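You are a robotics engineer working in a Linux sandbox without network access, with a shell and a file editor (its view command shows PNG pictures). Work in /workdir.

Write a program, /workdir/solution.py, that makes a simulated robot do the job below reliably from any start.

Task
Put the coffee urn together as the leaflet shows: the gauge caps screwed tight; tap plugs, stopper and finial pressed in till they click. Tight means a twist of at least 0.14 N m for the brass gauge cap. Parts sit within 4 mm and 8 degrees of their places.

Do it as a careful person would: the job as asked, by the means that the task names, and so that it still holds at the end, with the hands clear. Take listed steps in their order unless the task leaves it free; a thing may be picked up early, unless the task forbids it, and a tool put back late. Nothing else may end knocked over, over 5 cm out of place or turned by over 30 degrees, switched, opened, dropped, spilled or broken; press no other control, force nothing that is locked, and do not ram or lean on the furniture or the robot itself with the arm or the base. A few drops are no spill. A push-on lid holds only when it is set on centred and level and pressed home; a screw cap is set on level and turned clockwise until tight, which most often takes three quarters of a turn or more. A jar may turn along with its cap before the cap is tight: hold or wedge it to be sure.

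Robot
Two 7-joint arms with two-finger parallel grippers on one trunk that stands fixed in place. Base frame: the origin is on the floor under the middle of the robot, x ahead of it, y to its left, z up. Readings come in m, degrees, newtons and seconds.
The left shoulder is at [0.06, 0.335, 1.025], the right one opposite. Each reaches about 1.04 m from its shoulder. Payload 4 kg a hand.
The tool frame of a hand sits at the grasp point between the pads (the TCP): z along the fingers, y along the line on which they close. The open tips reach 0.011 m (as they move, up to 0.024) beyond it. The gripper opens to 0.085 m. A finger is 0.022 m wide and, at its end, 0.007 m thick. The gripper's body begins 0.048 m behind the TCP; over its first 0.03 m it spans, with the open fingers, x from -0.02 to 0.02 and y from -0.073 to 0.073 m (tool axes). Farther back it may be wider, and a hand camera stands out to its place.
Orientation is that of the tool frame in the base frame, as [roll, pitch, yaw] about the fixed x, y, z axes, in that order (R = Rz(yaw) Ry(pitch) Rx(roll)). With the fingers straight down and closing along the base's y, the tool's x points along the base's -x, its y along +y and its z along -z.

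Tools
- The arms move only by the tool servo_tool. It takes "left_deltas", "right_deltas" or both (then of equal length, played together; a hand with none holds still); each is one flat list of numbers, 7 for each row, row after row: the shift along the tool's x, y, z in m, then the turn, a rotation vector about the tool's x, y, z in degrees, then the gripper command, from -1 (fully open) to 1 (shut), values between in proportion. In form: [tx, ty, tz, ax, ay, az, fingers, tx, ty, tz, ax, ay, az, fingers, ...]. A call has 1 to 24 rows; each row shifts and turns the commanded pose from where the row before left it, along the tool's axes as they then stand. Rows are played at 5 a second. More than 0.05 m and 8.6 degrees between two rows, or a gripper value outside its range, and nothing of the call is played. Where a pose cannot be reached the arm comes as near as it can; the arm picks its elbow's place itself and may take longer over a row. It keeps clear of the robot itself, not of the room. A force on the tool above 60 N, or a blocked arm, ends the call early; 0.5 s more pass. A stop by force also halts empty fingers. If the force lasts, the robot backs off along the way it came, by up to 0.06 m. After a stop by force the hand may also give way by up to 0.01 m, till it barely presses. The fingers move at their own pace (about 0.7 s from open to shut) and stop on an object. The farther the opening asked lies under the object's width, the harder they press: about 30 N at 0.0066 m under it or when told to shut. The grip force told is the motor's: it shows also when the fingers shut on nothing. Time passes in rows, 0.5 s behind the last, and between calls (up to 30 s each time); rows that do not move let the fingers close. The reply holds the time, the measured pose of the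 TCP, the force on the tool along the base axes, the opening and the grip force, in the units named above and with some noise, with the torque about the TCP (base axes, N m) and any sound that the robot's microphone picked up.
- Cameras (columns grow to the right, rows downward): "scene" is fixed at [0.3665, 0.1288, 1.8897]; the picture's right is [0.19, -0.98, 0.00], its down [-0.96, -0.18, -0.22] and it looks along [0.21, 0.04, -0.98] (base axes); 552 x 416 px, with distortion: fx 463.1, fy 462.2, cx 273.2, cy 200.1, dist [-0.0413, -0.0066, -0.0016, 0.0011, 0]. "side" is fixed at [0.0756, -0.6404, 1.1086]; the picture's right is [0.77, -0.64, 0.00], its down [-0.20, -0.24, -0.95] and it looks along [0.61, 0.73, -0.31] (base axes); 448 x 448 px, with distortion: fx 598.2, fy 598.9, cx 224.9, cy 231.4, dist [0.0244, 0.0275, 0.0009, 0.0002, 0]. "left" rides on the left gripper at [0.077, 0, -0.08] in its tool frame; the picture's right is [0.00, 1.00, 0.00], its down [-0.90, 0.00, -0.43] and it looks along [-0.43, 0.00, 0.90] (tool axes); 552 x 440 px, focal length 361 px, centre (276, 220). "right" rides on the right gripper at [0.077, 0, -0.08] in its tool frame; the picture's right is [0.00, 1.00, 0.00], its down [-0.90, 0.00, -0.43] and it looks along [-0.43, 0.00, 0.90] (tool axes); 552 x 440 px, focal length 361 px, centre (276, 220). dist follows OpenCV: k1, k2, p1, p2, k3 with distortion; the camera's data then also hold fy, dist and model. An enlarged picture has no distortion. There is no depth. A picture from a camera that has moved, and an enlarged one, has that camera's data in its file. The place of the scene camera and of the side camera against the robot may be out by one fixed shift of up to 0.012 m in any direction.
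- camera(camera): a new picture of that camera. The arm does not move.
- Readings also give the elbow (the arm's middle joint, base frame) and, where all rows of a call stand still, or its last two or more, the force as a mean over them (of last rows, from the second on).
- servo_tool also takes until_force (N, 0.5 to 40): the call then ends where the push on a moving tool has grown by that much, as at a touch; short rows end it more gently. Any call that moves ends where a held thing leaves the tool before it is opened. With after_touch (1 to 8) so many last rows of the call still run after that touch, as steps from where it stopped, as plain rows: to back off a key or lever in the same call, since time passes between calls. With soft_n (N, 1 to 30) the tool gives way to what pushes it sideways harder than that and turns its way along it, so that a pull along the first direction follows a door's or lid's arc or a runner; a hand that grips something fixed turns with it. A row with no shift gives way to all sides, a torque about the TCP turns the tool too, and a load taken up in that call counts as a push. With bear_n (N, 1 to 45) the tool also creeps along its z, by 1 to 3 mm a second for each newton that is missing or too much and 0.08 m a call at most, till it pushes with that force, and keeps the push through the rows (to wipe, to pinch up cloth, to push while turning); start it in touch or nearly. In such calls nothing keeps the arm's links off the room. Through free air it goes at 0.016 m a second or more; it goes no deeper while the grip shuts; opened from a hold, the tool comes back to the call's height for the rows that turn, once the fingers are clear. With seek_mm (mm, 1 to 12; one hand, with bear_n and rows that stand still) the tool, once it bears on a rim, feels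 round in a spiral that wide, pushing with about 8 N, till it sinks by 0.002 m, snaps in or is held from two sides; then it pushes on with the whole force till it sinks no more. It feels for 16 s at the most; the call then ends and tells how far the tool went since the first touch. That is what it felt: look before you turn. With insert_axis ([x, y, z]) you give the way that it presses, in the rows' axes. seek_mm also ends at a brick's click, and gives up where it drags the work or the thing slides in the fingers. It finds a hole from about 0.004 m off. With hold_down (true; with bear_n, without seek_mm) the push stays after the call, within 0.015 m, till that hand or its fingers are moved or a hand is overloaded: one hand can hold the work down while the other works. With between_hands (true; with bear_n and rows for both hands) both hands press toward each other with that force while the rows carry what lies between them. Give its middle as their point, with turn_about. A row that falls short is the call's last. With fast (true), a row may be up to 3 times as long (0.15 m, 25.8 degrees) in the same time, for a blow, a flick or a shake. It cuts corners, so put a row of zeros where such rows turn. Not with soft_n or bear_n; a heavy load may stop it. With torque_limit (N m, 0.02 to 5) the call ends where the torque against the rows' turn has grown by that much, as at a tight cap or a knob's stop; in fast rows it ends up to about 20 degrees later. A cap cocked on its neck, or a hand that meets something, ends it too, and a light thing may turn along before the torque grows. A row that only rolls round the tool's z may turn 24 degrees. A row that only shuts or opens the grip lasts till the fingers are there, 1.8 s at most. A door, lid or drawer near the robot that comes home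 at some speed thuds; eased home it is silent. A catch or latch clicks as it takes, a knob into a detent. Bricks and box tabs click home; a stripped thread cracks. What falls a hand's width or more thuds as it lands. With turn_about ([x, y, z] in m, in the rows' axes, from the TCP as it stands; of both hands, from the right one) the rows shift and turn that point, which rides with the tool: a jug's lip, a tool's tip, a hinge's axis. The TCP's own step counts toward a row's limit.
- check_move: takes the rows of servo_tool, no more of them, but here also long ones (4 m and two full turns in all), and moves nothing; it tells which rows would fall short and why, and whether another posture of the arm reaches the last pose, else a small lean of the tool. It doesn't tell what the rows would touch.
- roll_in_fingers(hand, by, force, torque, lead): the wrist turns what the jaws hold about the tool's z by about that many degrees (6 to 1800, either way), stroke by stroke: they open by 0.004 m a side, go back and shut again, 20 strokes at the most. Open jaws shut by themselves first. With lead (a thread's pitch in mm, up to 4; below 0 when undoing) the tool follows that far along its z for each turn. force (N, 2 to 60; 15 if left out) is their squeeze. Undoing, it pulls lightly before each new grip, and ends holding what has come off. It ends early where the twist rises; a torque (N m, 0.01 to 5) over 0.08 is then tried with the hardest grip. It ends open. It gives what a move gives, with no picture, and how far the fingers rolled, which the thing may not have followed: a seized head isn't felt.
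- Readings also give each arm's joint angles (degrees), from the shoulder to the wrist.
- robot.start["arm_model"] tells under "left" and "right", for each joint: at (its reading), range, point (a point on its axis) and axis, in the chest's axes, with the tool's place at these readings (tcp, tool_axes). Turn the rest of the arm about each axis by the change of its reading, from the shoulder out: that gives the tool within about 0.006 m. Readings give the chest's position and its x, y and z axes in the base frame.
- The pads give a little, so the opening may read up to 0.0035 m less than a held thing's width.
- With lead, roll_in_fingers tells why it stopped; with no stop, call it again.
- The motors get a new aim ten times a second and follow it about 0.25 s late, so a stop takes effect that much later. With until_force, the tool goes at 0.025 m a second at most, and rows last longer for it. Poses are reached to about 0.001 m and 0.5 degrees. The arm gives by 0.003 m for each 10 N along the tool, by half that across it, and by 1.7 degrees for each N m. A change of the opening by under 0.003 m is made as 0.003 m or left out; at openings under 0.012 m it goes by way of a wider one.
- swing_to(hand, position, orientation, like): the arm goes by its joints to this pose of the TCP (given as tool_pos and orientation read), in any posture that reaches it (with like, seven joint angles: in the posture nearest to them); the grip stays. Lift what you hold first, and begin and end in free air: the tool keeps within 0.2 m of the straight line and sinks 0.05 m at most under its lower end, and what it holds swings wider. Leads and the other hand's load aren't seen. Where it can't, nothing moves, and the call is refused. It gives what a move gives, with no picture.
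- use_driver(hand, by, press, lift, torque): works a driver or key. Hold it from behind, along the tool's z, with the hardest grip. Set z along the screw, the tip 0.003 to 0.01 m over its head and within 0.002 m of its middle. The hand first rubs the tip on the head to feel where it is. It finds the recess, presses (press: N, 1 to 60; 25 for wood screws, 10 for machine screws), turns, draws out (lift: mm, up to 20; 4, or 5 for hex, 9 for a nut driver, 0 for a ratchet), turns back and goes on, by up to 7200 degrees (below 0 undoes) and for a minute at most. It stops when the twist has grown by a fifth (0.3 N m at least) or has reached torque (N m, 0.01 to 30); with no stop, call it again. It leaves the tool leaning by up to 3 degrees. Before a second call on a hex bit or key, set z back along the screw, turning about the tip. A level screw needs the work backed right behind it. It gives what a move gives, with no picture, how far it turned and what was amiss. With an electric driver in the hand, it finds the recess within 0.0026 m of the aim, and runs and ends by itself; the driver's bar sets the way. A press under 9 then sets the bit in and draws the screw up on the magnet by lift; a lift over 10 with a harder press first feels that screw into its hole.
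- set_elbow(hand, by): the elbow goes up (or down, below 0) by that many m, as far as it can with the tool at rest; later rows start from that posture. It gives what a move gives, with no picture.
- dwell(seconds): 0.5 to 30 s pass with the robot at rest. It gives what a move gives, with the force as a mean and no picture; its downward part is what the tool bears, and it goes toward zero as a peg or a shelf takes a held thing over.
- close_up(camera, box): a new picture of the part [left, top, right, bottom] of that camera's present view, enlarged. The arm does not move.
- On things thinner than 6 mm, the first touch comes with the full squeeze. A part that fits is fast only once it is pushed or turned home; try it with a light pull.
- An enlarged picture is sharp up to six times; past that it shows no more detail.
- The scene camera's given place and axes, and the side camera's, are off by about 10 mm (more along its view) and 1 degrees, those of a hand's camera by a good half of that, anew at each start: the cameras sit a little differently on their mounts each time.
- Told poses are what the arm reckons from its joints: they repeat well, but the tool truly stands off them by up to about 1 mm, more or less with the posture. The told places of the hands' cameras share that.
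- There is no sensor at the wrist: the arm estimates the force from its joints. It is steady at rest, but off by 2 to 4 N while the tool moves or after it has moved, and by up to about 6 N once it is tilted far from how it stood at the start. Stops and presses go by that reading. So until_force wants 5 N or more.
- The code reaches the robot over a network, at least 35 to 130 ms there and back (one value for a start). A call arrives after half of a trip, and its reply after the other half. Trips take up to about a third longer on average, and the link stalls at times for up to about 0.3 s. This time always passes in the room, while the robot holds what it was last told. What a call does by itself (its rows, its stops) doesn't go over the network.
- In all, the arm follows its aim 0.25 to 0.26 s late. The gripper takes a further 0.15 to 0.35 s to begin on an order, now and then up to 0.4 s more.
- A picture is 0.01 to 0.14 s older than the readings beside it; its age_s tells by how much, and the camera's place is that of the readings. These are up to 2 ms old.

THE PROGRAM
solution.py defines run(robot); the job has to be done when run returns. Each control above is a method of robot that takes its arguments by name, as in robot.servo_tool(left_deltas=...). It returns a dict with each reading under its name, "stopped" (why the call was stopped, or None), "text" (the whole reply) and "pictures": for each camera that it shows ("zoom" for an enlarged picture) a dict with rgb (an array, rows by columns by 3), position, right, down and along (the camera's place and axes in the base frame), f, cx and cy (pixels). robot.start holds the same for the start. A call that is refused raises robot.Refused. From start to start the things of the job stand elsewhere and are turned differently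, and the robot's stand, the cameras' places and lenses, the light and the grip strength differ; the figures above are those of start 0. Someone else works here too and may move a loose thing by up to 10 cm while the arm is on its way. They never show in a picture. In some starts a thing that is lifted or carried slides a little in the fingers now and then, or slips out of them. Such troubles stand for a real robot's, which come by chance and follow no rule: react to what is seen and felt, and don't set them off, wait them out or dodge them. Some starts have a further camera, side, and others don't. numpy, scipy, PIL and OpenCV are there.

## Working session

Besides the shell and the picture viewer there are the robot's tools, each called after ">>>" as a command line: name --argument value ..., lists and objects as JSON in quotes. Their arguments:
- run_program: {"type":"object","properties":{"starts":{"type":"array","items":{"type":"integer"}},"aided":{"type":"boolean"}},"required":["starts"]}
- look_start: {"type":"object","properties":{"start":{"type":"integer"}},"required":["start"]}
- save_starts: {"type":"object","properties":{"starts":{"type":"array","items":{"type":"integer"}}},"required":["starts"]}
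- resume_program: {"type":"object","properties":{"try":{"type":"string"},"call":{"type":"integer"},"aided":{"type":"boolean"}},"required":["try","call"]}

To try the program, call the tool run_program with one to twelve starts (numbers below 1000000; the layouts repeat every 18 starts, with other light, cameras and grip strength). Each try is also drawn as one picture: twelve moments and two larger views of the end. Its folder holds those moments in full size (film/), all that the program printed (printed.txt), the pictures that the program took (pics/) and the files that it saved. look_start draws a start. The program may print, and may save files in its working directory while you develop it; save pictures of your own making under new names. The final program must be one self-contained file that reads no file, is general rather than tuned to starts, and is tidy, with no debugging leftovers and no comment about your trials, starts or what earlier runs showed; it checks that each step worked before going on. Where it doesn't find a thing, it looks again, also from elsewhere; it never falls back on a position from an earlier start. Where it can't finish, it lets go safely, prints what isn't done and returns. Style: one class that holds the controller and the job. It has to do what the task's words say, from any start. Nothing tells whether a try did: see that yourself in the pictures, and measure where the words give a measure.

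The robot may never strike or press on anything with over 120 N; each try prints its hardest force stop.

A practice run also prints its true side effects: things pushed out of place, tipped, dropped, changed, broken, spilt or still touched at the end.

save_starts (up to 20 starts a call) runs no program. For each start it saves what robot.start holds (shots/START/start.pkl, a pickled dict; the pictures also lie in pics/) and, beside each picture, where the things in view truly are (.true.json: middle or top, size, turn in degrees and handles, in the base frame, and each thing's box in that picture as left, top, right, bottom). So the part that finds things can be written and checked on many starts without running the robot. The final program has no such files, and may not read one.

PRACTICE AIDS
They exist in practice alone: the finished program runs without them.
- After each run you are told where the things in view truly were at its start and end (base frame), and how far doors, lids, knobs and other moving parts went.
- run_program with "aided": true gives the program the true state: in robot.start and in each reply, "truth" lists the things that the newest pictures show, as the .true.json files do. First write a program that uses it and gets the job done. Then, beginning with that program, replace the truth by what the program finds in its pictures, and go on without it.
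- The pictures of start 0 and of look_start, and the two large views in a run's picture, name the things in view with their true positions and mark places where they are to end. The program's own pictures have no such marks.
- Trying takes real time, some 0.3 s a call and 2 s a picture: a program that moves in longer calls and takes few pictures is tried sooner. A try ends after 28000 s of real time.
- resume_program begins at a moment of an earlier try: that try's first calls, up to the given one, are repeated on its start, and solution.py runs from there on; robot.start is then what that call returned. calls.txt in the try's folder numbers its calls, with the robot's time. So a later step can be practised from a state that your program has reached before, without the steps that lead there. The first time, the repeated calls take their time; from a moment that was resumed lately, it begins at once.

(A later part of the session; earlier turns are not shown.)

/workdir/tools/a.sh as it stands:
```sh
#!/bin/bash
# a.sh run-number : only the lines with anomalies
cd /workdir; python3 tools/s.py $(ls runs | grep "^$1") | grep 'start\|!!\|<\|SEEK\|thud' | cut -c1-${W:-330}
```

```bash
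cd /workdir; grep "calibrated" runs/073_start185/out.txt; python3 tools/s.py 073_start185 | cut -c1-260; grep "base urn" runs/073_start185/out.txt | awk '{print $3,$4,$5,$6}' | tr '\n' ';'
```

```text
   calibrated left (0.67 0.71 0.70 0.70) 0.14 [717.3 109.2 719.5] -0.17
   calibrated left (0.67 0.71 0.70 0.70) 0.14 [717.3 109.2 719.5] -0.18
   calibrated right (0.68 0.72 0.71 0.70) 0.28 [718.7 108.4 722.6] -0.35
   calibrated right (0.68 0.72 0.71 0.70) 0.27 [718.7 108.4 722.6] -0.33
073_start185 B0.69
p36 tray l c11 T0 b0.57 g0.61 <slid [-0.6 0.7 -3.2] 1.18> g0.67 g0.69 h-0.9 B0.69 S[-150.7 -0.6 4.7] 0.72
p42 grid l c14 T50 b0.66 g0.87 <slid [-0.7 0.0 3.1] 0.19> <#109 the held thing left the tool> !! Trying again: the left hand did not get where it should: stopped in row 5 (left hand): the held thing left the !! Trying again: the grid has slipped out of the fin
p54 grid l c15 T50 <! lean 17.25 final True w 6 world 33.22> b0.57 g0.75 <slid [0.4 0.3 -2.6] 0.64> <check left hand would fall short: row 1 (row 1: joint 4 at its end (1 is at the shoulder);> g0.91 B0.71 g0.90 B0.62 h1.3
p63 blue plug r c5 T45 b0.61 g0.74 g0.66 B0.68 g0.68 B0.63 h5.5 *snap S[0.1 -0.2 -1.0] 0.64 0.69
p73 red plug r c3 T45 b0.58 g0.72 g0.72 B0.70 g0.72 B0.64 h6.0 *snap S[0 0.2 -1.0] 0.77 0.68
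p83 glass r c8 T35 b0.35 g0.47 g0.63 B0.73 g0.73 B0.73 h0.2 S[1.3 1.3 -3.0] 0.51 0.37
p92 glass r c8 T35 b0.36 g0.52 g0.58 B0.66 g0.48 B0.67 h0.3 S[-0.2 0.5 -1.0] 0.55 0.35
p100 seal r c11 T30 b0.86 g0.76 g0.70 B0.76 g0.70 B0.75 h0.0 S[0 -0.1 -0.9] 0.78 0.82
p108 seal r c10 T22 b0.87 g0.67 g0.68 B0.70 g0.67 B0.71 h0.0 S[-0.2 -0.3 -2.0] 0.74 0.79
p115 cap r c1 T25 b0.73 g0.73 g0.67 B0.76 g0.65 B0.78 h3.0 SEEK S[-0.3 1.6 1.1] 0.75 0.75 B0.69 r920.0 r143.0
p123 cap r c1 T25 b0.73 g0.75 g0.76 B0.63 g0.75 B0.70 h1.7 S[-0.3 0.2 1.0] 0.77 0.59 B0.73 r920.0 r144.0
p131 stopper r c11 T40 b0.59 g0.70 g0.65 B0.72 g0.65 B0.75 h3.8 *snap S[0.4 -0.4 -2.2] 0.71 0.80 B0.70
p139 pot l c4 T30 b0.65 g0.47 <slid [-0.6 -0.7 -2.2] 0.50> g0.51 g0.52 h90.0 SEEK h-0.9 B0.72 S[0.2 0.7 -0.8] 0.65 0.62
p146 basket l c1 T30 b0.77 g0.60 g0.63 g0.64 h-0.1 B0.70 S[-0.2 -0.1 0] 0.75 0.75
p153 spreader l c8 T20 b0.63 g0.65 g0.70 B0.77 g0.74 B0.77 h1.3 B0.77 S[0.5 0.4 1.0] 0.51 0.72
p160 lid r c1 T35 b0.61 g0.64 g0.66 g0.66 h2.6 S[0.2 -1.1 2.2] 0.71 0.70
p167 finial r c1 T35 b0.75 g0.68 g0.66 B0.67 g0.55 B0.68 h1.4 *snap S[0.9 0.1 -0.1] 0.83 0.74 !! The coffee urn is put together.
[-1.5 0.5 -2.1] -0.17;[0.0 -0.2 -0.6] -0.22;[0.4 -0.3 -0.4] -0.17;[0.8 0.1 4.4] -0.32;[-0.4 0.6 -0.4] -0.36;[0.4 -0.3 0.1] -0.30;[-0.1 -0.2 -0.2] -0.18;[0.4 -0.8 -0.5] -0.27;[-0.1 -0.1 0.1] -0.32;[0.3 0.2 -0.3] -0.35;[-0.1 -0.3 0.3] -0.35;[-0.2 -0.2 0.9] -0.09;[-0.2 0.1 -0.8] -0.07;[0.3 0.2 0.2] -0.35;[-0.4 0.4 -0.5] -0.32;[-0.2 -0.3 0.2] -0.23;[0.0 0.0 0.1] -0.22;[-2.3 1.9 -2.6] -0.57;[1.4 -0.7 -0.4] -0.85;[0.0 0.5 1.8] -0.91;[-1.5 0.2 -1.3] -0.76;[1.0 0.0 1.3] -1.09;[-0.3 0.1 0.0] -1.20;[-1.1 0.3 -0.4] -1.05;[-0.0 0.2 -0.1] -1.05;[-0.1 -0.2 -0.1] -0.96;[-0.0 0.3 0.1] -1.14;[-0.1 0.3 -0.2] -1.03;[0.1 -0.4 -0.0] -1.18;
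```

```bash
cd /workdir; cp -r src /tmp/src_ctx13b; time OMP_NUM_THREADS=1 python3 dev/cal_test.py | cut -c1-130 | head -32
```

```text
172
[[  0.07 715.5  107.9  717.9    0.06 715.54 107.89 717.71   0.59]
 [  0.09 716.06 108.5  719.06   0.09 716.   108.54 718.85   0.63]
 [  0.15 717.1  109.7  719.9    0.17 717.1  109.73 719.86   0.66]
 [  0.34 718.   110.79 721.04   0.32 718.   110.88 720.94   0.68]
 [  0.94 719.7  111.9  726.2    0.37 719.09 111.9  722.8    0.7 ]]
[0.11 0.6  0.66 0.79 0.07 0.59 0.68 0.64 0.02]
045_start10 right [  0.23 715.7  109.6  719.1    0.35 715.54 109.2  718.88   0.65]
045_start13 right [  0.3  716.4  109.7  719.1    0.3  716.38 109.4  719.08   0.63]
046_start2 left [  0.21 716.4  109.9  719.5    0.33 716.67 109.92 720.4    0.66]
048_start15 left [  0.2  716.7  109.   719.3    0.31 716.94 108.82 719.86   0.67]
048_start15 right [  0.54 716.7  108.8  719.6    0.31 716.67 108.71 719.49   0.67]
048_start16 right [  0.25 716.2  109.5  719.3    0.32 716.03 109.32 718.97   0.67]
051_start121 right [  0.53 717.1  108.8  719.5    0.13 717.13 109.02 719.8    0.67]
051_start122 left [  0.67 716.9  108.1  719.7    0.23 717.05 107.97 720.04   0.63]
051_start122 right [  0.59 717.8  108.3  719.2    0.25 717.64 108.46 719.22   0.64]
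053_start123 left [  0.62 717.1  109.6  719.7    0.2  717.02 110.03 720.04   0.65]
053_start125 left [  0.23 716.1  110.3  718.8    0.21 716.02 110.67 718.64   0.65]
055_start125 left [  0.19 715.8  110.   718.8    0.34 715.64 110.43 718.6    0.65]
055_start128 left [  0.26 716.1  110.6  717.9    0.37 715.81 111.03 717.71   0.67]
056_start129 right [  0.94 717.7  108.3  722.1    0.19 718.08 109.44 720.18   0.67]
056_start131 left [  0.11 716.6  109.9  719.6    0.31 716.47 110.37 719.64   0.66]
056_start131 right [  0.12 716.6  111.9  721.6    0.12 716.56 111.9  721.58   0.67]
057_start134 left [  0.16 716.   109.8  718.6    0.16 715.97 109.83 718.57   0.65]
058_start142 right [  0.34 717.1  109.1  719.7    0.34 717.11 109.1  719.72   0.64]
059_start147 right [  0.17 716.7  110.9  721.7    0.17 716.66 110.86 721.79   0.65]
060_start149 right [  0.11 716.6  108.5  718.2    0.11 716.56 108.51 718.13   0.65]
061_start157 right [  0.35 716.5  110.1  719.8    0.35 716.54 110.09 719.84   0.66]
066_start165 left [  0.21 715.9  109.8  718.6    0.22 715.92 109.82 718.55   0.59]
066_start166 right [  0.32 717.7  110.4  721.3    0.32 717.77 110.44 721.25   0.67]
066_start170 right [  0.32 716.3  110.9  719.3    0.33 716.26 110.91 719.38   0.66]
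068_start176 right [  0.29 718.   111.1  721.9    0.3  718.01 111.11 721.93   0.65]
real	6m41.635s
user	12m34.893s
sys	0m20.076s
```

>>> run_program --starts '[191,192,193,194,195,196,197,198,199,200]'

```text
start 191: the program ran to its end; ended at 900 s after 514 calls; force stops 0; side effects: none; picture: runs/074_start191/film.png
truly, at the start (base frame, m): inner coffee pot middle [0.774, 0.278, 0.78], turned -87.0 degrees; brass filter basket middle [0.699, 0.459, 0.75], turned -83.0 degrees; water spreader middle [0.566, 0.482, 0.733], turned -101.0 degrees; domed urn lid middle [0.831, -0.251, 0.765], turned -114.0 degrees; urn drip tray middle [0.544, 0.32, 0.73], turned -79.0 degrees; black drip grid middle [0.651, 0.293, 0.734], turned -90.0 degrees; gauge glass middle [0.648, -0.155, 0.777], turned -94.0 degrees; orange gauge seal middle [0.553, -0.051, 0.724], turned -108.0 degrees; gauge glass middle [0.644, -0.202, 0.777], turned -94.0 degrees; orange gauge seal middle [0.553, -0.098, 0.724], turned -72.0 degrees; brass finial middle [0.738, -0.122, 0.738], turned -57.0 degrees; brass gauge cap middle [0.645, -0.064, 0.734], turned -103.0 degrees; blue tap plug middle [0.641, -0.252, 0.748], turned -94.0 degrees; brass gauge cap middle [0.563, -0.153, 0.734], turned -120.0 degrees; red tap plug middle [0.636, -0.307, 0.748], turned -94.0 degrees; black filler stopper middle [0.537, -0.267, 0.734], turned -51.0 degrees
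truly, at the end (base frame, m): inner coffee pot middle [0.717, 0.109, 0.87], turned -103.0 degrees; brass filter basket middle [0.717, 0.111, 0.915], turned -113.0 degrees; water spreader middle [0.716, 0.11, 0.936], turned -131.0 degrees; domed urn lid middle [0.716, 0.109, 0.955], turned -84.0 degrees; urn drip tray middle [0.566, 0.11, 0.734], turned -90.0 degrees; black drip grid middle [0.566, 0.111, 0.742], turned -90.0 degrees; gauge glass middle [0.623, 0.07, 0.875], turned -75.0 degrees; orange gauge seal middle [0.622, 0.15, 0.919], turned -106.0 degrees; gauge glass middle [0.622, 0.15, 0.875], turned -60.0 degrees; orange gauge seal middle [0.623, 0.07, 0.919], turned -39.0 degrees; brass finial middle [0.716, 0.109, 1.009], turned -44.0 degrees; brass gauge cap middle [0.623, 0.07, 0.92], turned -89.0 degrees; blue tap plug middle [0.567, 0.15, 0.831], turned -90.0 degrees; brass gauge cap middle [0.623, 0.15, 0.92], turned -90.0 degrees; red tap plug middle [0.567, 0.07, 0.831], turned -90.0 degrees; black filler stopper middle [0.717, 0.011, 0.908], turned 54.0 degrees
The coffee urn is put together.
spent {'swing_to': (13, 15), 'servo_tool': (288, 213), 'check_move': (65, 15), 'camera': (126, 65), 'close_up': (18, 13), 'roll_in_fingers': (4, 92)} 660 cpu 86

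start 192: the program ran to its end; ended at 926 s after 523 calls; force stops 0; side effects: none; picture: runs/074_start192/film.png
truly, at the start (base frame, m): inner coffee pot middle [0.775, 0.284, 0.78], turned -91.0 degrees; brass filter basket middle [0.77, 0.466, 0.75], turned -93.0 degrees; water spreader middle [0.615, 0.43, 0.733], turned -79.0 degrees; domed urn lid middle [0.794, -0.211, 0.765], turned -80.0 degrees; urn drip tray middle [0.553, 0.291, 0.73], turned -90.0 degrees; black drip grid middle [0.64, 0.283, 0.734], turned -88.0 degrees; gauge glass middle [0.647, -0.065, 0.777], turned -89.0 degrees; orange gauge seal middle [0.531, -0.036, 0.724], turned -80.0 degrees; gauge glass middle [0.648, -0.112, 0.777], turned -89.0 degrees; orange gauge seal middle [0.561, -0.089, 0.724], turned -88.0 degrees; brass finial middle [0.732, -0.036, 0.738], turned -79.0 degrees; brass gauge cap middle [0.581, -0.136, 0.734], turned -104.0 degrees; blue tap plug middle [0.649, -0.162, 0.748], turned -89.0 degrees; brass gauge cap middle [0.586, -0.196, 0.734], turned -111.0 degrees; red tap plug middle [0.651, -0.218, 0.748], turned -89.0 degrees; black filler stopper middle [0.54, -0.319, 0.734], turned -127.0 degrees
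truly, at the end (base frame, m): inner coffee pot middle [0.717, 0.11, 0.87], turned -106.0 degrees; brass filter basket middle [0.717, 0.11, 0.915], turned -122.0 degrees; water spreader middle [0.717, 0.109, 0.936], turned -109.0 degrees; domed urn lid middle [0.718, 0.11, 0.955], turned -65.0 degrees; urn drip tray middle [0.566, 0.11, 0.734], turned -90.0 degrees; black drip grid middle [0.567, 0.109, 0.742], turned -90.0 degrees; gauge glass middle [0.623, 0.07, 0.875], turned -90.0 degrees; orange gauge seal middle [0.623, 0.15, 0.919], turned -74.0 degrees; gauge glass middle [0.623, 0.15, 0.875], turned -60.0 degrees; orange gauge seal middle [0.623, 0.07, 0.919], turned -75.0 degrees; brass finial middle [0.718, 0.11, 1.009], turned -109.0 degrees; brass gauge cap middle [0.623, 0.07, 0.92], turned -89.0 degrees; blue tap plug middle [0.567, 0.15, 0.831], turned -90.0 degrees; brass gauge cap middle [0.623, 0.15, 0.92], turned -93.0 degrees; red tap plug middle [0.567, 0.07, 0.831], turned -90.0 degrees; black filler stopper middle [0.717, 0.011, 0.908], turned -97.0 degrees
Trying again: the tray is not where it was.
The coffee urn is put together.
spent {'servo_tool': (288, 211), 'swing_to': (13, 14), 'check_move': (69, 16), 'camera': (130, 63), 'close_up': (19, 15), 'roll_in_fingers': (4, 88)} 670 cpu 100

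start 193: the program ran to its end; ended at 909 s after 521 calls; force stops 0; side effects: none; picture: runs/074_start193/film.png
truly, at the start (base frame, m): inner coffee pot middle [0.766, 0.303, 0.78], turned -89.0 degrees; brass filter basket middle [0.713, 0.493, 0.75], turned -87.0 degrees; water spreader middle [0.566, 0.493, 0.733], turned -77.0 degrees; domed urn lid middle [0.87, -0.114, 0.765], turned -90.0 degrees; urn drip tray middle [0.534, 0.325, 0.73], turned -94.0 degrees; black drip grid middle [0.63, 0.299, 0.734], turned -90.0 degrees; gauge glass middle [0.631, -0.081, 0.777], turned -96.0 degrees; orange gauge seal middle [0.541, -0.054, 0.724], turned -121.0 degrees; gauge glass middle [0.626, -0.128, 0.777], turned -96.0 degrees; orange gauge seal middle [0.56, -0.109, 0.724], turned -115.0 degrees; brass finial middle [0.707, -0.106, 0.738], turned -84.0 degrees; brass gauge cap middle [0.547, -0.16, 0.734], turned -81.0 degrees; blue tap plug middle [0.621, -0.177, 0.748], turned -96.0 degrees; brass gauge cap middle [0.521, -0.221, 0.734], turned -103.0 degrees; red tap plug middle [0.615, -0.233, 0.748], turned -96.0 degrees; black filler stopper middle [0.556, -0.326, 0.734], turned -73.0 degrees
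truly, at the end (base frame, m): inner coffee pot middle [0.717, 0.109, 0.87], turned -104.0 degrees; brass filter basket middle [0.718, 0.11, 0.915], turned -115.0 degrees; water spreader middle [0.716, 0.11, 0.936], turned -107.0 degrees; domed urn lid middle [0.718, 0.11, 0.955], turned -74.0 degrees; urn drip tray middle [0.566, 0.109, 0.734], turned -90.0 degrees; black drip grid middle [0.566, 0.108, 0.742], turned -90.0 degrees; gauge glass middle [0.623, 0.15, 0.875], turned -75.0 degrees; orange gauge seal middle [0.623, 0.15, 0.919], turned -104.0 degrees; gauge glass middle [0.623, 0.07, 0.875], turned -90.0 degrees; orange gauge seal middle [0.623, 0.07, 0.919], turned -124.0 degrees; brass finial middle [0.718, 0.11, 1.009], turned -70.0 degrees; brass gauge cap middle [0.623, 0.15, 0.92], turned -51.0 degrees; blue tap plug middle [0.567, 0.15, 0.831], turned -91.0 degrees; brass gauge cap middle [0.623, 0.07, 0.92], turned -104.0 degrees; red tap plug middle [0.567, 0.07, 0.831], turned -90.0 degrees; black filler stopper middle [0.717, 0.011, 0.908], turned 37.0 degrees
Trying again: the stopper is not where it was.
The coffee urn is put together.
spent {'servo_tool': (289, 230), 'swing_to': (13, 15), 'check_move': (67, 15), 'camera': (128, 62), 'close_up': (20, 14), 'roll_in_fingers': (4, 102)} 695 cpu 90

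start 194: the program ran to its end; ended at 886 s after 517 calls; force stops 0; side effects: none; picture: runs/074_start194/film.png
truly, at the start (base frame, m): inner coffee pot middle [0.762, 0.295, 0.78], turned -90.0 degrees; brass filter basket middle [0.752, 0.499, 0.75], turned -68.0 degrees; water spreader middle [0.549, 0.443, 0.733], turned -76.0 degrees; domed urn lid middle [0.891, -0.103, 0.765], turned -94.0 degrees; urn drip tray middle [0.542, 0.287, 0.73], turned -83.0 degrees; black drip grid middle [0.637, 0.289, 0.734], turned -90.0 degrees; gauge glass middle [0.643, -0.128, 0.777], turned -89.0 degrees; orange gauge seal middle [0.527, -0.039, 0.724], turned -84.0 degrees; gauge glass middle [0.644, -0.175, 0.777], turned -89.0 degrees; orange gauge seal middle [0.621, -0.056, 0.724], turned -87.0 degrees; brass finial middle [0.722, -0.106, 0.738], turned -95.0 degrees; brass gauge cap middle [0.587, -0.164, 0.734], turned -102.0 degrees; blue tap plug middle [0.644, -0.225, 0.748], turned -89.0 degrees; brass gauge cap middle [0.563, -0.223, 0.734], turned -106.0 degrees; red tap plug middle [0.645, -0.281, 0.748], turned -89.0 degrees; black filler stopper middle [0.525, -0.293, 0.734], turned -124.0 degrees
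truly, at the end (base frame, m): inner coffee pot middle [0.718, 0.109, 0.87], turned -106.0 degrees; brass filter basket middle [0.717, 0.11, 0.915], turned -99.0 degrees; water spreader middle [0.717, 0.11, 0.936], turned -106.0 degrees; domed urn lid middle [0.717, 0.11, 0.955], turned -77.0 degrees; urn drip tray middle [0.566, 0.109, 0.734], turned -90.0 degrees; black drip grid middle [0.566, 0.11, 0.742], turned -90.0 degrees; gauge glass middle [0.623, 0.07, 0.875], turned -75.0 degrees; orange gauge seal middle [0.623, 0.15, 0.919], turned -60.0 degrees; gauge glass middle [0.623, 0.15, 0.875], turned -60.0 degrees; orange gauge seal middle [0.623, 0.07, 0.919], turned -73.0 degrees; brass finial middle [0.717, 0.11, 1.009], turned -78.0 degrees; brass gauge cap middle [0.623, 0.07, 0.92], turned -72.0 degrees; blue tap plug middle [0.567, 0.15, 0.831], turned -90.0 degrees; brass gauge cap middle [0.623, 0.15, 0.92], turned -76.0 degrees; red tap plug middle [0.567, 0.07, 0.831], turned -92.0 degrees; black filler stopper middle [0.717, 0.011, 0.908], turned -3.0 degrees
The coffee urn is put together.
spent {'swing_to': (13, 15), 'servo_tool': (289, 221), 'check_move': (66, 14), 'camera': (127, 58), 'close_up': (18, 12), 'roll_in_fingers': (4, 104)} 683 cpu 89

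start 195: the program ran to its end; ended at 945 s after 521 calls; force stops 0; side effects: none; picture: runs/074_start195/film.png
truly, at the start (base frame, m): inner coffee pot middle [0.762, 0.296, 0.78], turned -89.0 degrees; brass filter basket middle [0.718, 0.487, 0.75], turned -88.0 degrees; water spreader middle [0.587, 0.495, 0.733], turned -108.0 degrees; domed urn lid middle [0.851, -0.157, 0.765], turned -94.0 degrees; urn drip tray middle [0.534, 0.289, 0.73], turned -89.0 degrees; black drip grid middle [0.631, 0.282, 0.734], turned -95.0 degrees; gauge glass middle [0.652, -0.136, 0.777], turned -91.0 degrees; orange gauge seal middle [0.559, -0.052, 0.724], turned -97.0 degrees; gauge glass middle [0.652, -0.183, 0.777], turned -91.0 degrees; orange gauge seal middle [0.508, -0.052, 0.724], turned -81.0 degrees; brass finial middle [0.726, -0.089, 0.738], turned -55.0 degrees; brass gauge cap middle [0.608, -0.061, 0.734], turned -73.0 degrees; blue tap plug middle [0.651, -0.233, 0.748], turned -91.0 degrees; brass gauge cap middle [0.589, -0.175, 0.734], turned -110.0 degrees; red tap plug middle [0.65, -0.289, 0.748], turned -91.0 degrees; black filler stopper middle [0.521, -0.273, 0.734], turned -113.0 degrees
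truly, at the end (base frame, m): inner coffee pot middle [0.717, 0.111, 0.87], turned -105.0 degrees; brass filter basket middle [0.717, 0.11, 0.915], turned -118.0 degrees; water spreader middle [0.717, 0.11, 0.936], turned -138.0 degrees; domed urn lid middle [0.717, 0.11, 0.955], turned -79.0 degrees; urn drip tray middle [0.566, 0.11, 0.734], turned -90.0 degrees; black drip grid middle [0.567, 0.11, 0.742], turned -90.0 degrees; gauge glass middle [0.623, 0.07, 0.875], turned -75.0 degrees; orange gauge seal middle [0.623, 0.15, 0.919], turned -106.0 degrees; gauge glass middle [0.623, 0.15, 0.875], turned -60.0 degrees; orange gauge seal middle [0.623, 0.07, 0.919], turned -75.0 degrees; brass finial middle [0.717, 0.11, 1.009], turned -41.0 degrees; brass gauge cap middle [0.623, 0.07, 0.92], turned -73.0 degrees; blue tap plug middle [0.567, 0.15, 0.831], turned -90.0 degrees; brass gauge cap middle [0.623, 0.15, 0.92], turned -80.0 degrees; red tap plug middle [0.567, 0.07, 0.831], turned -90.0 degrees; black filler stopper middle [0.717, 0.011, 0.908], turned -98.0 degrees
The coffee urn is put together.
spent {'servo_tool': (290, 224), 'swing_to': (13, 15), 'check_move': (68, 17), 'camera': (129, 68), 'close_up': (17, 12), 'roll_in_fingers': (4, 98)} 697 cpu 91

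start 196: the program ran to its end; ended at 942 s after 516 calls; force stops 0; side effects: none; picture: runs/074_start196/film.png
truly, at the start (base frame, m): inner coffee pot middle [0.777, 0.278, 0.78], turned -91.0 degrees; brass filter basket middle [0.712, 0.458, 0.75], turned -118.0 degrees; water spreader middle [0.546, 0.477, 0.733], turned -91.0 degrees; domed urn lid middle [0.886, -0.196, 0.765], turned -122.0 degrees; urn drip tray middle [0.552, 0.32, 0.73], turned -92.0 degrees; black drip grid middle [0.648, 0.277, 0.734], turned -83.0 degrees; gauge glass middle [0.615, -0.112, 0.777], turned -84.0 degrees; orange gauge seal middle [0.563, -0.036, 0.724], turned -108.0 degrees; gauge glass middle [0.619, -0.159, 0.777], turned -84.0 degrees; orange gauge seal middle [0.539, -0.118, 0.724], turned -111.0 degrees; brass finial middle [0.86, -0.037, 0.738], turned -114.0 degrees; brass gauge cap middle [0.647, -0.054, 0.734], turned -90.0 degrees; blue tap plug middle [0.624, -0.209, 0.748], turned -84.0 degrees; brass gauge cap middle [0.541, -0.173, 0.734], turned -74.0 degrees; red tap plug middle [0.63, -0.264, 0.748], turned -84.0 degrees; black filler stopper middle [0.545, -0.24, 0.734], turned -81.0 degrees
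truly, at the end (base frame, m): inner coffee pot middle [0.717, 0.111, 0.87], turned -107.0 degrees; brass filter basket middle [0.717, 0.109, 0.915], turned -134.0 degrees; water spreader middle [0.717, 0.11, 0.936], turned -122.0 degrees; domed urn lid middle [0.717, 0.11, 0.955], turned -107.0 degrees; urn drip tray middle [0.566, 0.109, 0.734], turned -90.0 degrees; black drip grid middle [0.567, 0.11, 0.742], turned -90.0 degrees; gauge glass middle [0.623, 0.15, 0.875], turned -60.0 degrees; orange gauge seal middle [0.623, 0.15, 0.919], turned -106.0 degrees; gauge glass middle [0.623, 0.07, 0.875], turned -72.0 degrees; orange gauge seal middle [0.623, 0.07, 0.919], turned -104.0 degrees; brass finial middle [0.717, 0.11, 1.009], turned -100.0 degrees; brass gauge cap middle [0.623, 0.07, 0.92], turned -75.0 degrees; blue tap plug middle [0.567, 0.15, 0.831], turned -91.0 degrees; brass gauge cap middle [0.623, 0.15, 0.92], turned -38.0 degrees; red tap plug middle [0.567, 0.07, 0.831], turned -91.0 degrees; black filler stopper middle [0.717, 0.011, 0.908], turned 25.0 degrees
The coffee urn is put together.
spent {'servo_tool': (290, 237), 'swing_to': (13, 15), 'check_move': (65, 16), 'camera': (126, 63), 'close_up': (18, 12), 'roll_in_fingers': (4, 97)} 688 cpu 88

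start 197: the program ran to its end; ended at 882 s after 516 calls; force stops 0; side effects: none; picture: runs/074_start197/film.png
truly, at the start (base frame, m): inner coffee pot middle [0.778, 0.317, 0.78], turned -91.0 degrees; brass filter basket middle [0.716, 0.493, 0.75], turned -61.0 degrees; water spreader middle [0.554, 0.478, 0.733], turned -76.0 degrees; domed urn lid middle [0.843, -0.197, 0.765], turned -110.0 degrees; urn drip tray middle [0.542, 0.325, 0.73], turned -88.0 degrees; black drip grid middle [0.643, 0.31, 0.734], turned -90.0 degrees; gauge glass middle [0.644, -0.06, 0.777], turned -89.0 degrees; orange gauge seal middle [0.596, -0.133, 0.724], turned -88.0 degrees; gauge glass middle [0.645, -0.107, 0.777], turned -89.0 degrees; orange gauge seal middle [0.583, -0.041, 0.724], turned -83.0 degrees; brass finial middle [0.707, -0.066, 0.738], turned -97.0 degrees; brass gauge cap middle [0.551, -0.138, 0.734], turned -97.0 degrees; blue tap plug middle [0.646, -0.157, 0.748], turned -89.0 degrees; brass gauge cap middle [0.561, -0.2, 0.734], turned -113.0 degrees; red tap plug middle [0.647, -0.213, 0.748], turned -89.0 degrees; black filler stopper middle [0.661, -0.293, 0.734], turned -103.0 degrees
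truly, at the end (base frame, m): inner coffee pot middle [0.718, 0.11, 0.87], turned -106.0 degrees; brass filter basket middle [0.718, 0.109, 0.915], turned -106.0 degrees; water spreader middle [0.717, 0.11, 0.936], turned -107.0 degrees; domed urn lid middle [0.718, 0.11, 0.955], turned -96.0 degrees; urn drip tray middle [0.566, 0.109, 0.734], turned -90.0 degrees; black drip grid middle [0.566, 0.109, 0.742], turned -90.0 degrees; gauge glass middle [0.623, 0.07, 0.875], turned -90.0 degrees; orange gauge seal middle [0.623, 0.07, 0.919], turned -55.0 degrees; gauge glass middle [0.623, 0.151, 0.875], turned -60.0 degrees; orange gauge seal middle [0.623, 0.15, 0.919], turned -62.0 degrees; brass finial middle [0.718, 0.11, 1.009], turned -99.0 degrees; brass gauge cap middle [0.623, 0.07, 0.92], turned -81.0 degrees; blue tap plug middle [0.567, 0.15, 0.831], turned -90.0 degrees; brass gauge cap middle [0.623, 0.15, 0.92], turned -83.0 degrees; red tap plug middle [0.567, 0.07, 0.831], turned -91.0 degrees; black filler stopper middle [0.717, 0.011, 0.908], turned -29.0 degrees
The coffee urn is put together.
spent {'servo_tool': (286, 212), 'swing_to': (13, 15), 'check_move': (67, 14), 'camera': (128, 63), 'close_up': (18, 14), 'roll_in_fingers': (4, 91)} 668 cpu 90

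start 198: the program ran to its end; ended at 972 s after 560 calls; force stops 0; side effects: none; picture: runs/074_start198/film.png
truly, at the start (base frame, m): inner coffee pot middle [0.769, 0.288, 0.78], turned -90.0 degrees; brass filter basket middle [0.785, 0.478, 0.75], turned -98.0 degrees; water spreader middle [0.597, 0.505, 0.733], turned -81.0 degrees; domed urn lid middle [0.835, -0.137, 0.765], turned -102.0 degrees; urn drip tray middle [0.545, 0.327, 0.73], turned -81.0 degrees; black drip grid middle [0.65, 0.311, 0.734], turned -90.0 degrees; gauge glass middle [0.648, -0.075, 0.777], turned -95.0 degrees; orange gauge seal middle [0.552, -0.048, 0.724], turned -111.0 degrees; gauge glass middle [0.645, -0.122, 0.777], turned -95.0 degrees; orange gauge seal middle [0.546, -0.117, 0.724], turned -94.0 degrees; brass finial middle [0.718, -0.119, 0.738], turned -112.0 degrees; brass gauge cap middle [0.536, -0.157, 0.734], turned -94.0 degrees; blue tap plug middle [0.641, -0.172, 0.748], turned -95.0 degrees; brass gauge cap middle [0.52, -0.212, 0.734], turned -87.0 degrees; red tap plug middle [0.636, -0.228, 0.748], turned -95.0 degrees; black filler stopper middle [0.549, -0.276, 0.734], turned -121.0 degrees
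truly, at the end (base frame, m): inner coffee pot middle [0.718, 0.109, 0.87], turned -106.0 degrees; brass filter basket middle [0.717, 0.11, 0.915], turned -128.0 degrees; water spreader middle [0.717, 0.11, 0.936], turned -112.0 degrees; domed urn lid middle [0.718, 0.11, 0.955], turned -87.0 degrees; urn drip tray middle [0.566, 0.11, 0.734], turned -90.0 degrees; black drip grid middle [0.567, 0.11, 0.742], turned -90.0 degrees; gauge glass middle [0.623, 0.15, 0.875], turned -90.0 degrees; orange gauge seal middle [0.623, 0.15, 0.919], turned -60.0 degrees; gauge glass middle [0.623, 0.07, 0.875], turned -90.0 degrees; orange gauge seal middle [0.623, 0.07, 0.919], turned -119.0 degrees; brass finial middle [0.718, 0.11, 1.009], turned -100.0 degrees; brass gauge cap middle [0.623, 0.15, 0.92], turned -64.0 degrees; blue tap plug middle [0.567, 0.15, 0.831], turned -90.0 degrees; brass gauge cap middle [0.623, 0.07, 0.92], turned -56.0 degrees; red tap plug middle [0.567, 0.07, 0.831], turned -93.0 degrees; black filler stopper middle [0.717, 0.011, 0.908], turned -16.0 degrees
Trying again: the seal got stuck on the end of the glass.
Trying again: the seal has to be taken anew.
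The coffee urn is put together.
spent {'servo_tool': (315, 244), 'swing_to': (13, 16), 'check_move': (70, 17), 'camera': (133, 67), 'close_up': (25, 15), 'roll_in_fingers': (4, 92)} 700 cpu 91

start 199: the program ran to its end; ended at 917 s after 548 calls; force stops 0; side effects: none; picture: runs/074_start199/film.png
truly, at the start (base frame, m): inner coffee pot middle [0.876, 0.182, 0.78], turned -89.0 degrees; brass filter basket middle [0.776, 0.385, 0.75], turned -89.0 degrees; water spreader middle [0.655, 0.482, 0.733], turned -78.0 degrees; domed urn lid middle [0.763, -0.241, 0.765], turned -94.0 degrees; urn drip tray middle [0.542, 0.284, 0.73], turned -100.0 degrees; black drip grid middle [0.641, 0.293, 0.734], turned -91.0 degrees; gauge glass middle [0.639, -0.094, 0.777], turned -95.0 degrees; orange gauge seal middle [0.621, -0.035, 0.724], turned -85.0 degrees; gauge glass middle [0.635, -0.141, 0.777], turned -95.0 degrees; orange gauge seal middle [0.538, -0.106, 0.724], turned -99.0 degrees; brass finial middle [0.789, -0.045, 0.738], turned -83.0 degrees; brass gauge cap middle [0.547, -0.154, 0.734], turned -95.0 degrees; blue tap plug middle [0.631, -0.191, 0.748], turned -95.0 degrees; brass gauge cap middle [0.511, -0.222, 0.734], turned -93.0 degrees; red tap plug middle [0.626, -0.247, 0.748], turned -95.0 degrees; black filler stopper middle [0.554, -0.304, 0.734], turned -91.0 degrees
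truly, at the end (base frame, m): inner coffee pot middle [0.716, 0.111, 0.87], turned -105.0 degrees; brass filter basket middle [0.717, 0.109, 0.915], turned -96.0 degrees; water spreader middle [0.717, 0.11, 0.936], turned -107.0 degrees; domed urn lid middle [0.717, 0.11, 0.955], turned -79.0 degrees; urn drip tray middle [0.566, 0.109, 0.734], turned -90.0 degrees; black drip grid middle [0.567, 0.109, 0.742], turned -90.0 degrees; gauge glass middle [0.623, 0.15, 0.875], turned -75.0 degrees; orange gauge seal middle [0.623, 0.07, 0.919], turned -136.0 degrees; gauge glass middle [0.623, 0.07, 0.875], turned -91.0 degrees; orange gauge seal middle [0.623, 0.15, 0.919], turned -60.0 degrees; brass finial middle [0.717, 0.11, 1.009], turned -100.0 degrees; brass gauge cap middle [0.623, 0.15, 0.92], turned -72.0 degrees; blue tap plug middle [0.567, 0.15, 0.831], turned -90.0 degrees; brass gauge cap middle [0.623, 0.07, 0.92], turned -32.0 degrees; red tap plug middle [0.567, 0.07, 0.831], turned -87.0 degrees; black filler stopper middle [0.717, 0.011, 0.908], turned -61.0 degrees
Trying again: the cap has slipped out of the fingers.
Trying again: the basket has slipped out of the fingers.
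The coffee urn is put together.
spent {'servo_tool': (298, 219), 'swing_to': (13, 14), 'check_move': (71, 17), 'camera': (134, 62), 'close_up': (28, 18), 'roll_in_fingers': (4, 97)} 709 cpu 107

start 200: the program ran to its end; ended at 1053 s after 680 calls; force stops 0; side effects: none; picture: runs/074_start200/film.png
truly, at the start (base frame, m): inner coffee pot middle [0.77, 0.292, 0.78], turned -79.0 degrees; brass filter basket middle [0.727, 0.444, 0.75], turned -88.0 degrees; water spreader middle [0.555, 0.441, 0.733], turned -91.0 degrees; domed urn lid middle [0.877, -0.22, 0.765], turned -84.0 degrees; urn drip tray middle [0.545, 0.302, 0.73], turned -88.0 degrees; black drip grid middle [0.646, 0.277, 0.734], turned -91.0 degrees; gauge glass middle [0.637, -0.046, 0.777], turned -85.0 degrees; orange gauge seal middle [0.564, -0.053, 0.724], turned -100.0 degrees; gauge glass middle [0.641, -0.093, 0.777], turned -85.0 degrees; orange gauge seal middle [0.504, -0.082, 0.724], turned -85.0 degrees; brass finial middle [0.714, -0.048, 0.738], turned -71.0 degrees; brass gauge cap middle [0.534, -0.146, 0.734], turned -122.0 degrees; blue tap plug middle [0.645, -0.143, 0.748], turned -85.0 degrees; brass gauge cap middle [0.518, -0.198, 0.734], turned -104.0 degrees; red tap plug middle [0.65, -0.199, 0.748], turned -85.0 degrees; black filler stopper middle [0.572, -0.203, 0.734], turned -105.0 degrees
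truly, at the end (base frame, m): inner coffee pot middle [0.717, 0.109, 0.87], turned -95.0 degrees; brass filter basket middle [0.717, 0.11, 0.915], turned -118.0 degrees; water spreader middle [0.716, 0.109, 0.936], turned -121.0 degrees; domed urn lid middle [0.718, 0.111, 0.955], turned -70.0 degrees; urn drip tray middle [0.566, 0.11, 0.734], turned -90.0 degrees; black drip grid middle [0.567, 0.11, 0.742], turned -90.0 degrees; gauge glass middle [0.622, 0.069, 0.875], turned -75.0 degrees; orange gauge seal middle [0.623, 0.15, 0.919], turned -90.0 degrees; gauge glass middle [0.623, 0.15, 0.875], turned -60.0 degrees; orange gauge seal middle [0.623, 0.069, 0.919], turned -89.0 degrees; brass finial middle [0.718, 0.111, 1.009], turned -73.0 degrees; brass gauge cap middle [0.623, 0.15, 0.92], turned -106.0 degrees; blue tap plug middle [0.567, 0.15, 0.831], turned -90.0 degrees; brass gauge cap middle [0.623, 0.07, 0.92], turned -104.0 degrees; red tap plug middle [0.567, 0.07, 0.831], turned -89.0 degrees; black filler stopper middle [0.717, 0.011, 0.908], turned -15.0 degrees
Trying again: the seal got stuck on the end of the glass.
Trying again: the seal has to be taken anew.
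Trying again: the seal is not where it was.
Trying again: the seal is not where it was.
The coffee urn is put together.
spent {'servo_tool': (339, 249), 'swing_to': (15, 16), 'check_move': (93, 25), 'camera': (156, 73), 'close_up': (73, 35), 'roll_in_fingers': (4, 106)} 814 cpu 143
```

```bash
cd /workdir; tools/a.sh 074 | grep -v "slid.*S\[[^!]*$" | grep -v "finial.*put together" | cut -c1-330; grep -h "calibrated" runs/074*/out.txt | awk 'NR%2==0{print $2,$7,$8,$9,$10}' | tr '\n' ';'; echo; grep -v "^#\|pic " runs/074_start200/out.txt | awk '/has to be taken anew/{f=1} f' | grep -v "lead" | head -24 | cut -c1-140
```

```text
074_start191 B0.67
074_start192 B0.71
p32 tray l c11 T0 b0.00 !! Trying again: the tray is not where it was. B0.70
074_start193 B0.66
p45 blue plug r c5 T45 b0.60 g0.49 g0.45 B0.66 g0.41 B0.60 h14.3 SEEK h4.9 *snap S[0.1 -0.3 -0.9] 0.66 0.63
p103 stopper r c11 T40 b0.00 !! Trying again: the stopper is not where it was.
p135 lid r c2 T45 b0.53 g0.51 g0.55 g0.57 h4.1 SEEK h-1.1 S[-0.3 -2.5 -0.5] 0.62 0.60
074_start194 B0.70
p132 lid r c2 T45 b0.54 g0.58 g0.63 g0.64 h4.1 SEEK h0.1 S[-0.9 0.6 -0.7] 0.66 0.68
074_start195 B0.70
p53 red plug r c1 T45 b0.58 g0.58 g0.64 B0.68 g0.62 h15.2 SEEK h5.6 *snap S[0.4 -0.2 -1.0] 0.72 0.67
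074_start196 B0.69
p38 grid l c14 T50 b0.63 g0.87 <slid [-0.7 0.0 2.5] 0.37> g0.92 B0.73 g0.91 B0.66 h1.1
p110 pot l c4 T30 b0.67 g0.63 g0.59 g0.59 h93.1 SEEK h61.8 SEEK h46.6 SEEK B0.71 S[0.2 1.1 -0.8] 0.64 0.63
074_start197 B0.70
p40 grid l c14 T50 b0.91 g0.75 <slid [-2.5 -0.1 -12.1] 1.50> g0.82 B0.72 g0.84 B0.69 h1.3
p53 red plug r c2 T45 b0.62 g0.54 g0.60 B0.70 g0.53 B0.64 h14.8 SEEK *snap h4.7 S[0 0 -0.9] 0.73 0.67
074_start198 B0.67
p71 seal r c11 T22 b0.82 g0.72 g0.64 B0.74 g0.61 B0.76 h0.0 <! 18.70> !! Trying again: the seal got stuck on the end of the glass. <! set down 0.00 22.02> !! Trying again: the seal has to be taken anew.
p86 seal r c12 T22 b0.79 <#271 the held thing left the tool> g0.71 g0.63 B0.74 g0.64 B0.77 h0.0 S[-0.5 -0.5 0.1] 0.81 0.81
074_start199 B0.68
p85 cap r c1 T25 b0.69 <#280 the held thing left the tool> !! Trying again: the cap has slipped out of the fingers.
p125 basket l c1 T30 b0.78 <#429 the held thing left the tool> !! Trying again: the basket has slipped out of the fingers.
074_start200 B0.68
p76 seal r c11 T22 b0.80 g0.72 g0.60 B0.70 g0.62 B0.71 h0.0 <! 17.90> !! Trying again: the seal got stuck on the end of the glass. <! set down 0.00 22.14> !! Trying again: the seal has to be taken anew.
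p94 seal r c11 T22 b0.80 g0.74 g0.62 B0.70 g0.59 B0.70 h0.0 S[-0.8 0.7 0.1] 0.70 0.75 <gone seal 0.15>
p109 seal l c77 T75 <! lean 112.64 final True w 18.70 world 8.05> b0.01 !! Trying again: the seal is not where it was.
p121 seal l c60 T90 <! lean 111.96 final True w 18.70 world 21.96> b0.01 !! Trying again: the seal is not where it was.
left 0.18 [716.9 109.9 719.6];right 0.17 [716.6 108.5 718.9];left 0.19 [718.2 109.4 720.8];right 0.30 [717.3 110.1 720.1];left 0.22 [717.7 110.6 719.7];right 0.15 [717.3 109.4 719.1];left 0.18 [718.2 108.8 720.7];right 0.09 [716.9 109.7 720.1];left 0.14 [716.3 109.6 719.0];right 0.11 [717.3 110.1 720.3];left 0.14 [717.7 109.2 719.7];right 0.18 [716.6 109.7 719.9];left 0.16 [717.9 109.5 720.2];right 0.16 [715.7 109.9 719.5];left 0.21 [718.4 109.3 720.5];right 0.15 [716.8 110.8 720.1];left 0.11 [717.3 109.6 720.0];right 0.25 [717.2 110.1 719.8];left 0.17 [717.1 109.7 719.6];right 0.24 [717.4 110.4 720.9];
Trying again: the seal has to be taken anew.
   examined seal [777.0 460.8 747.9] 100.12 (0.00 0.00) True 
   examined seal [765.2 435.7 782.6] 98.93 (0.35 0.36) True 
   pick seal right 11.00 31.70 30.00 158.00
   before [-0.2 -0.1 -0.1] 0.80 
   grip 0.74 
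   place 10.09 45.00
   grip 0.62 
   base urn [-0.1 -0.1 0.1] 0.57 0.70
   grip 0.59 
   base urn [0.1 0.2 0.3] 0.71 0.70
   height 0.00 
   free 14.80 
   seated seal [-0.8 0.7 0.1] 0.70 0.75 
   gone seal 0.15
   examined seal [759.2 465.9 780.9] 112.64 (0.30 0.33) True 
   pick seal left 76.69 31.70 32.27 105.00
   ! lean 112.64 final True w 18.70 world 8.05
   before [-1.7 -1.8 0.0] 0.01 
Trying again: the seal is not where it was.
   examined seal [760.8 466.6 777.4] 112.85 (0.25 0.33) True 
   examined seal [756.9 466.2 784.6] 111.96 (0.35 0.32) True 
   pick seal left 60.45 31.70 38.26 90.00
   ! lean 111.96 final True w 18.70 world 21.96
```

```bash
cd /workdir && ls && wc src/*.py && cat tools/build.sh
```

```text
dev
pics
runs
shots
solution.py
src
start0
tools
v
   228   1462  10647 src/a_geometry.py
   284   2410  16054 src/b_models.py
   353   2459  18920 src/c_vision.py
   552   3550  31557 src/d_robot.py
   526   2928  27941 src/e_job.py
  1943  12809 105119 total
#!/bin/bash
cd /workdir
if [ "$1" = final ]; then cat src/[a-e]_*.py | grep -v '#DEV' > solution.py; else cat src/[a-e]_*.py dev/hooks.py $1 > solution.py; fi
python3 -c "import ast;ast.parse(open('/workdir/solution.py').read())" && wc -l solution.py
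```

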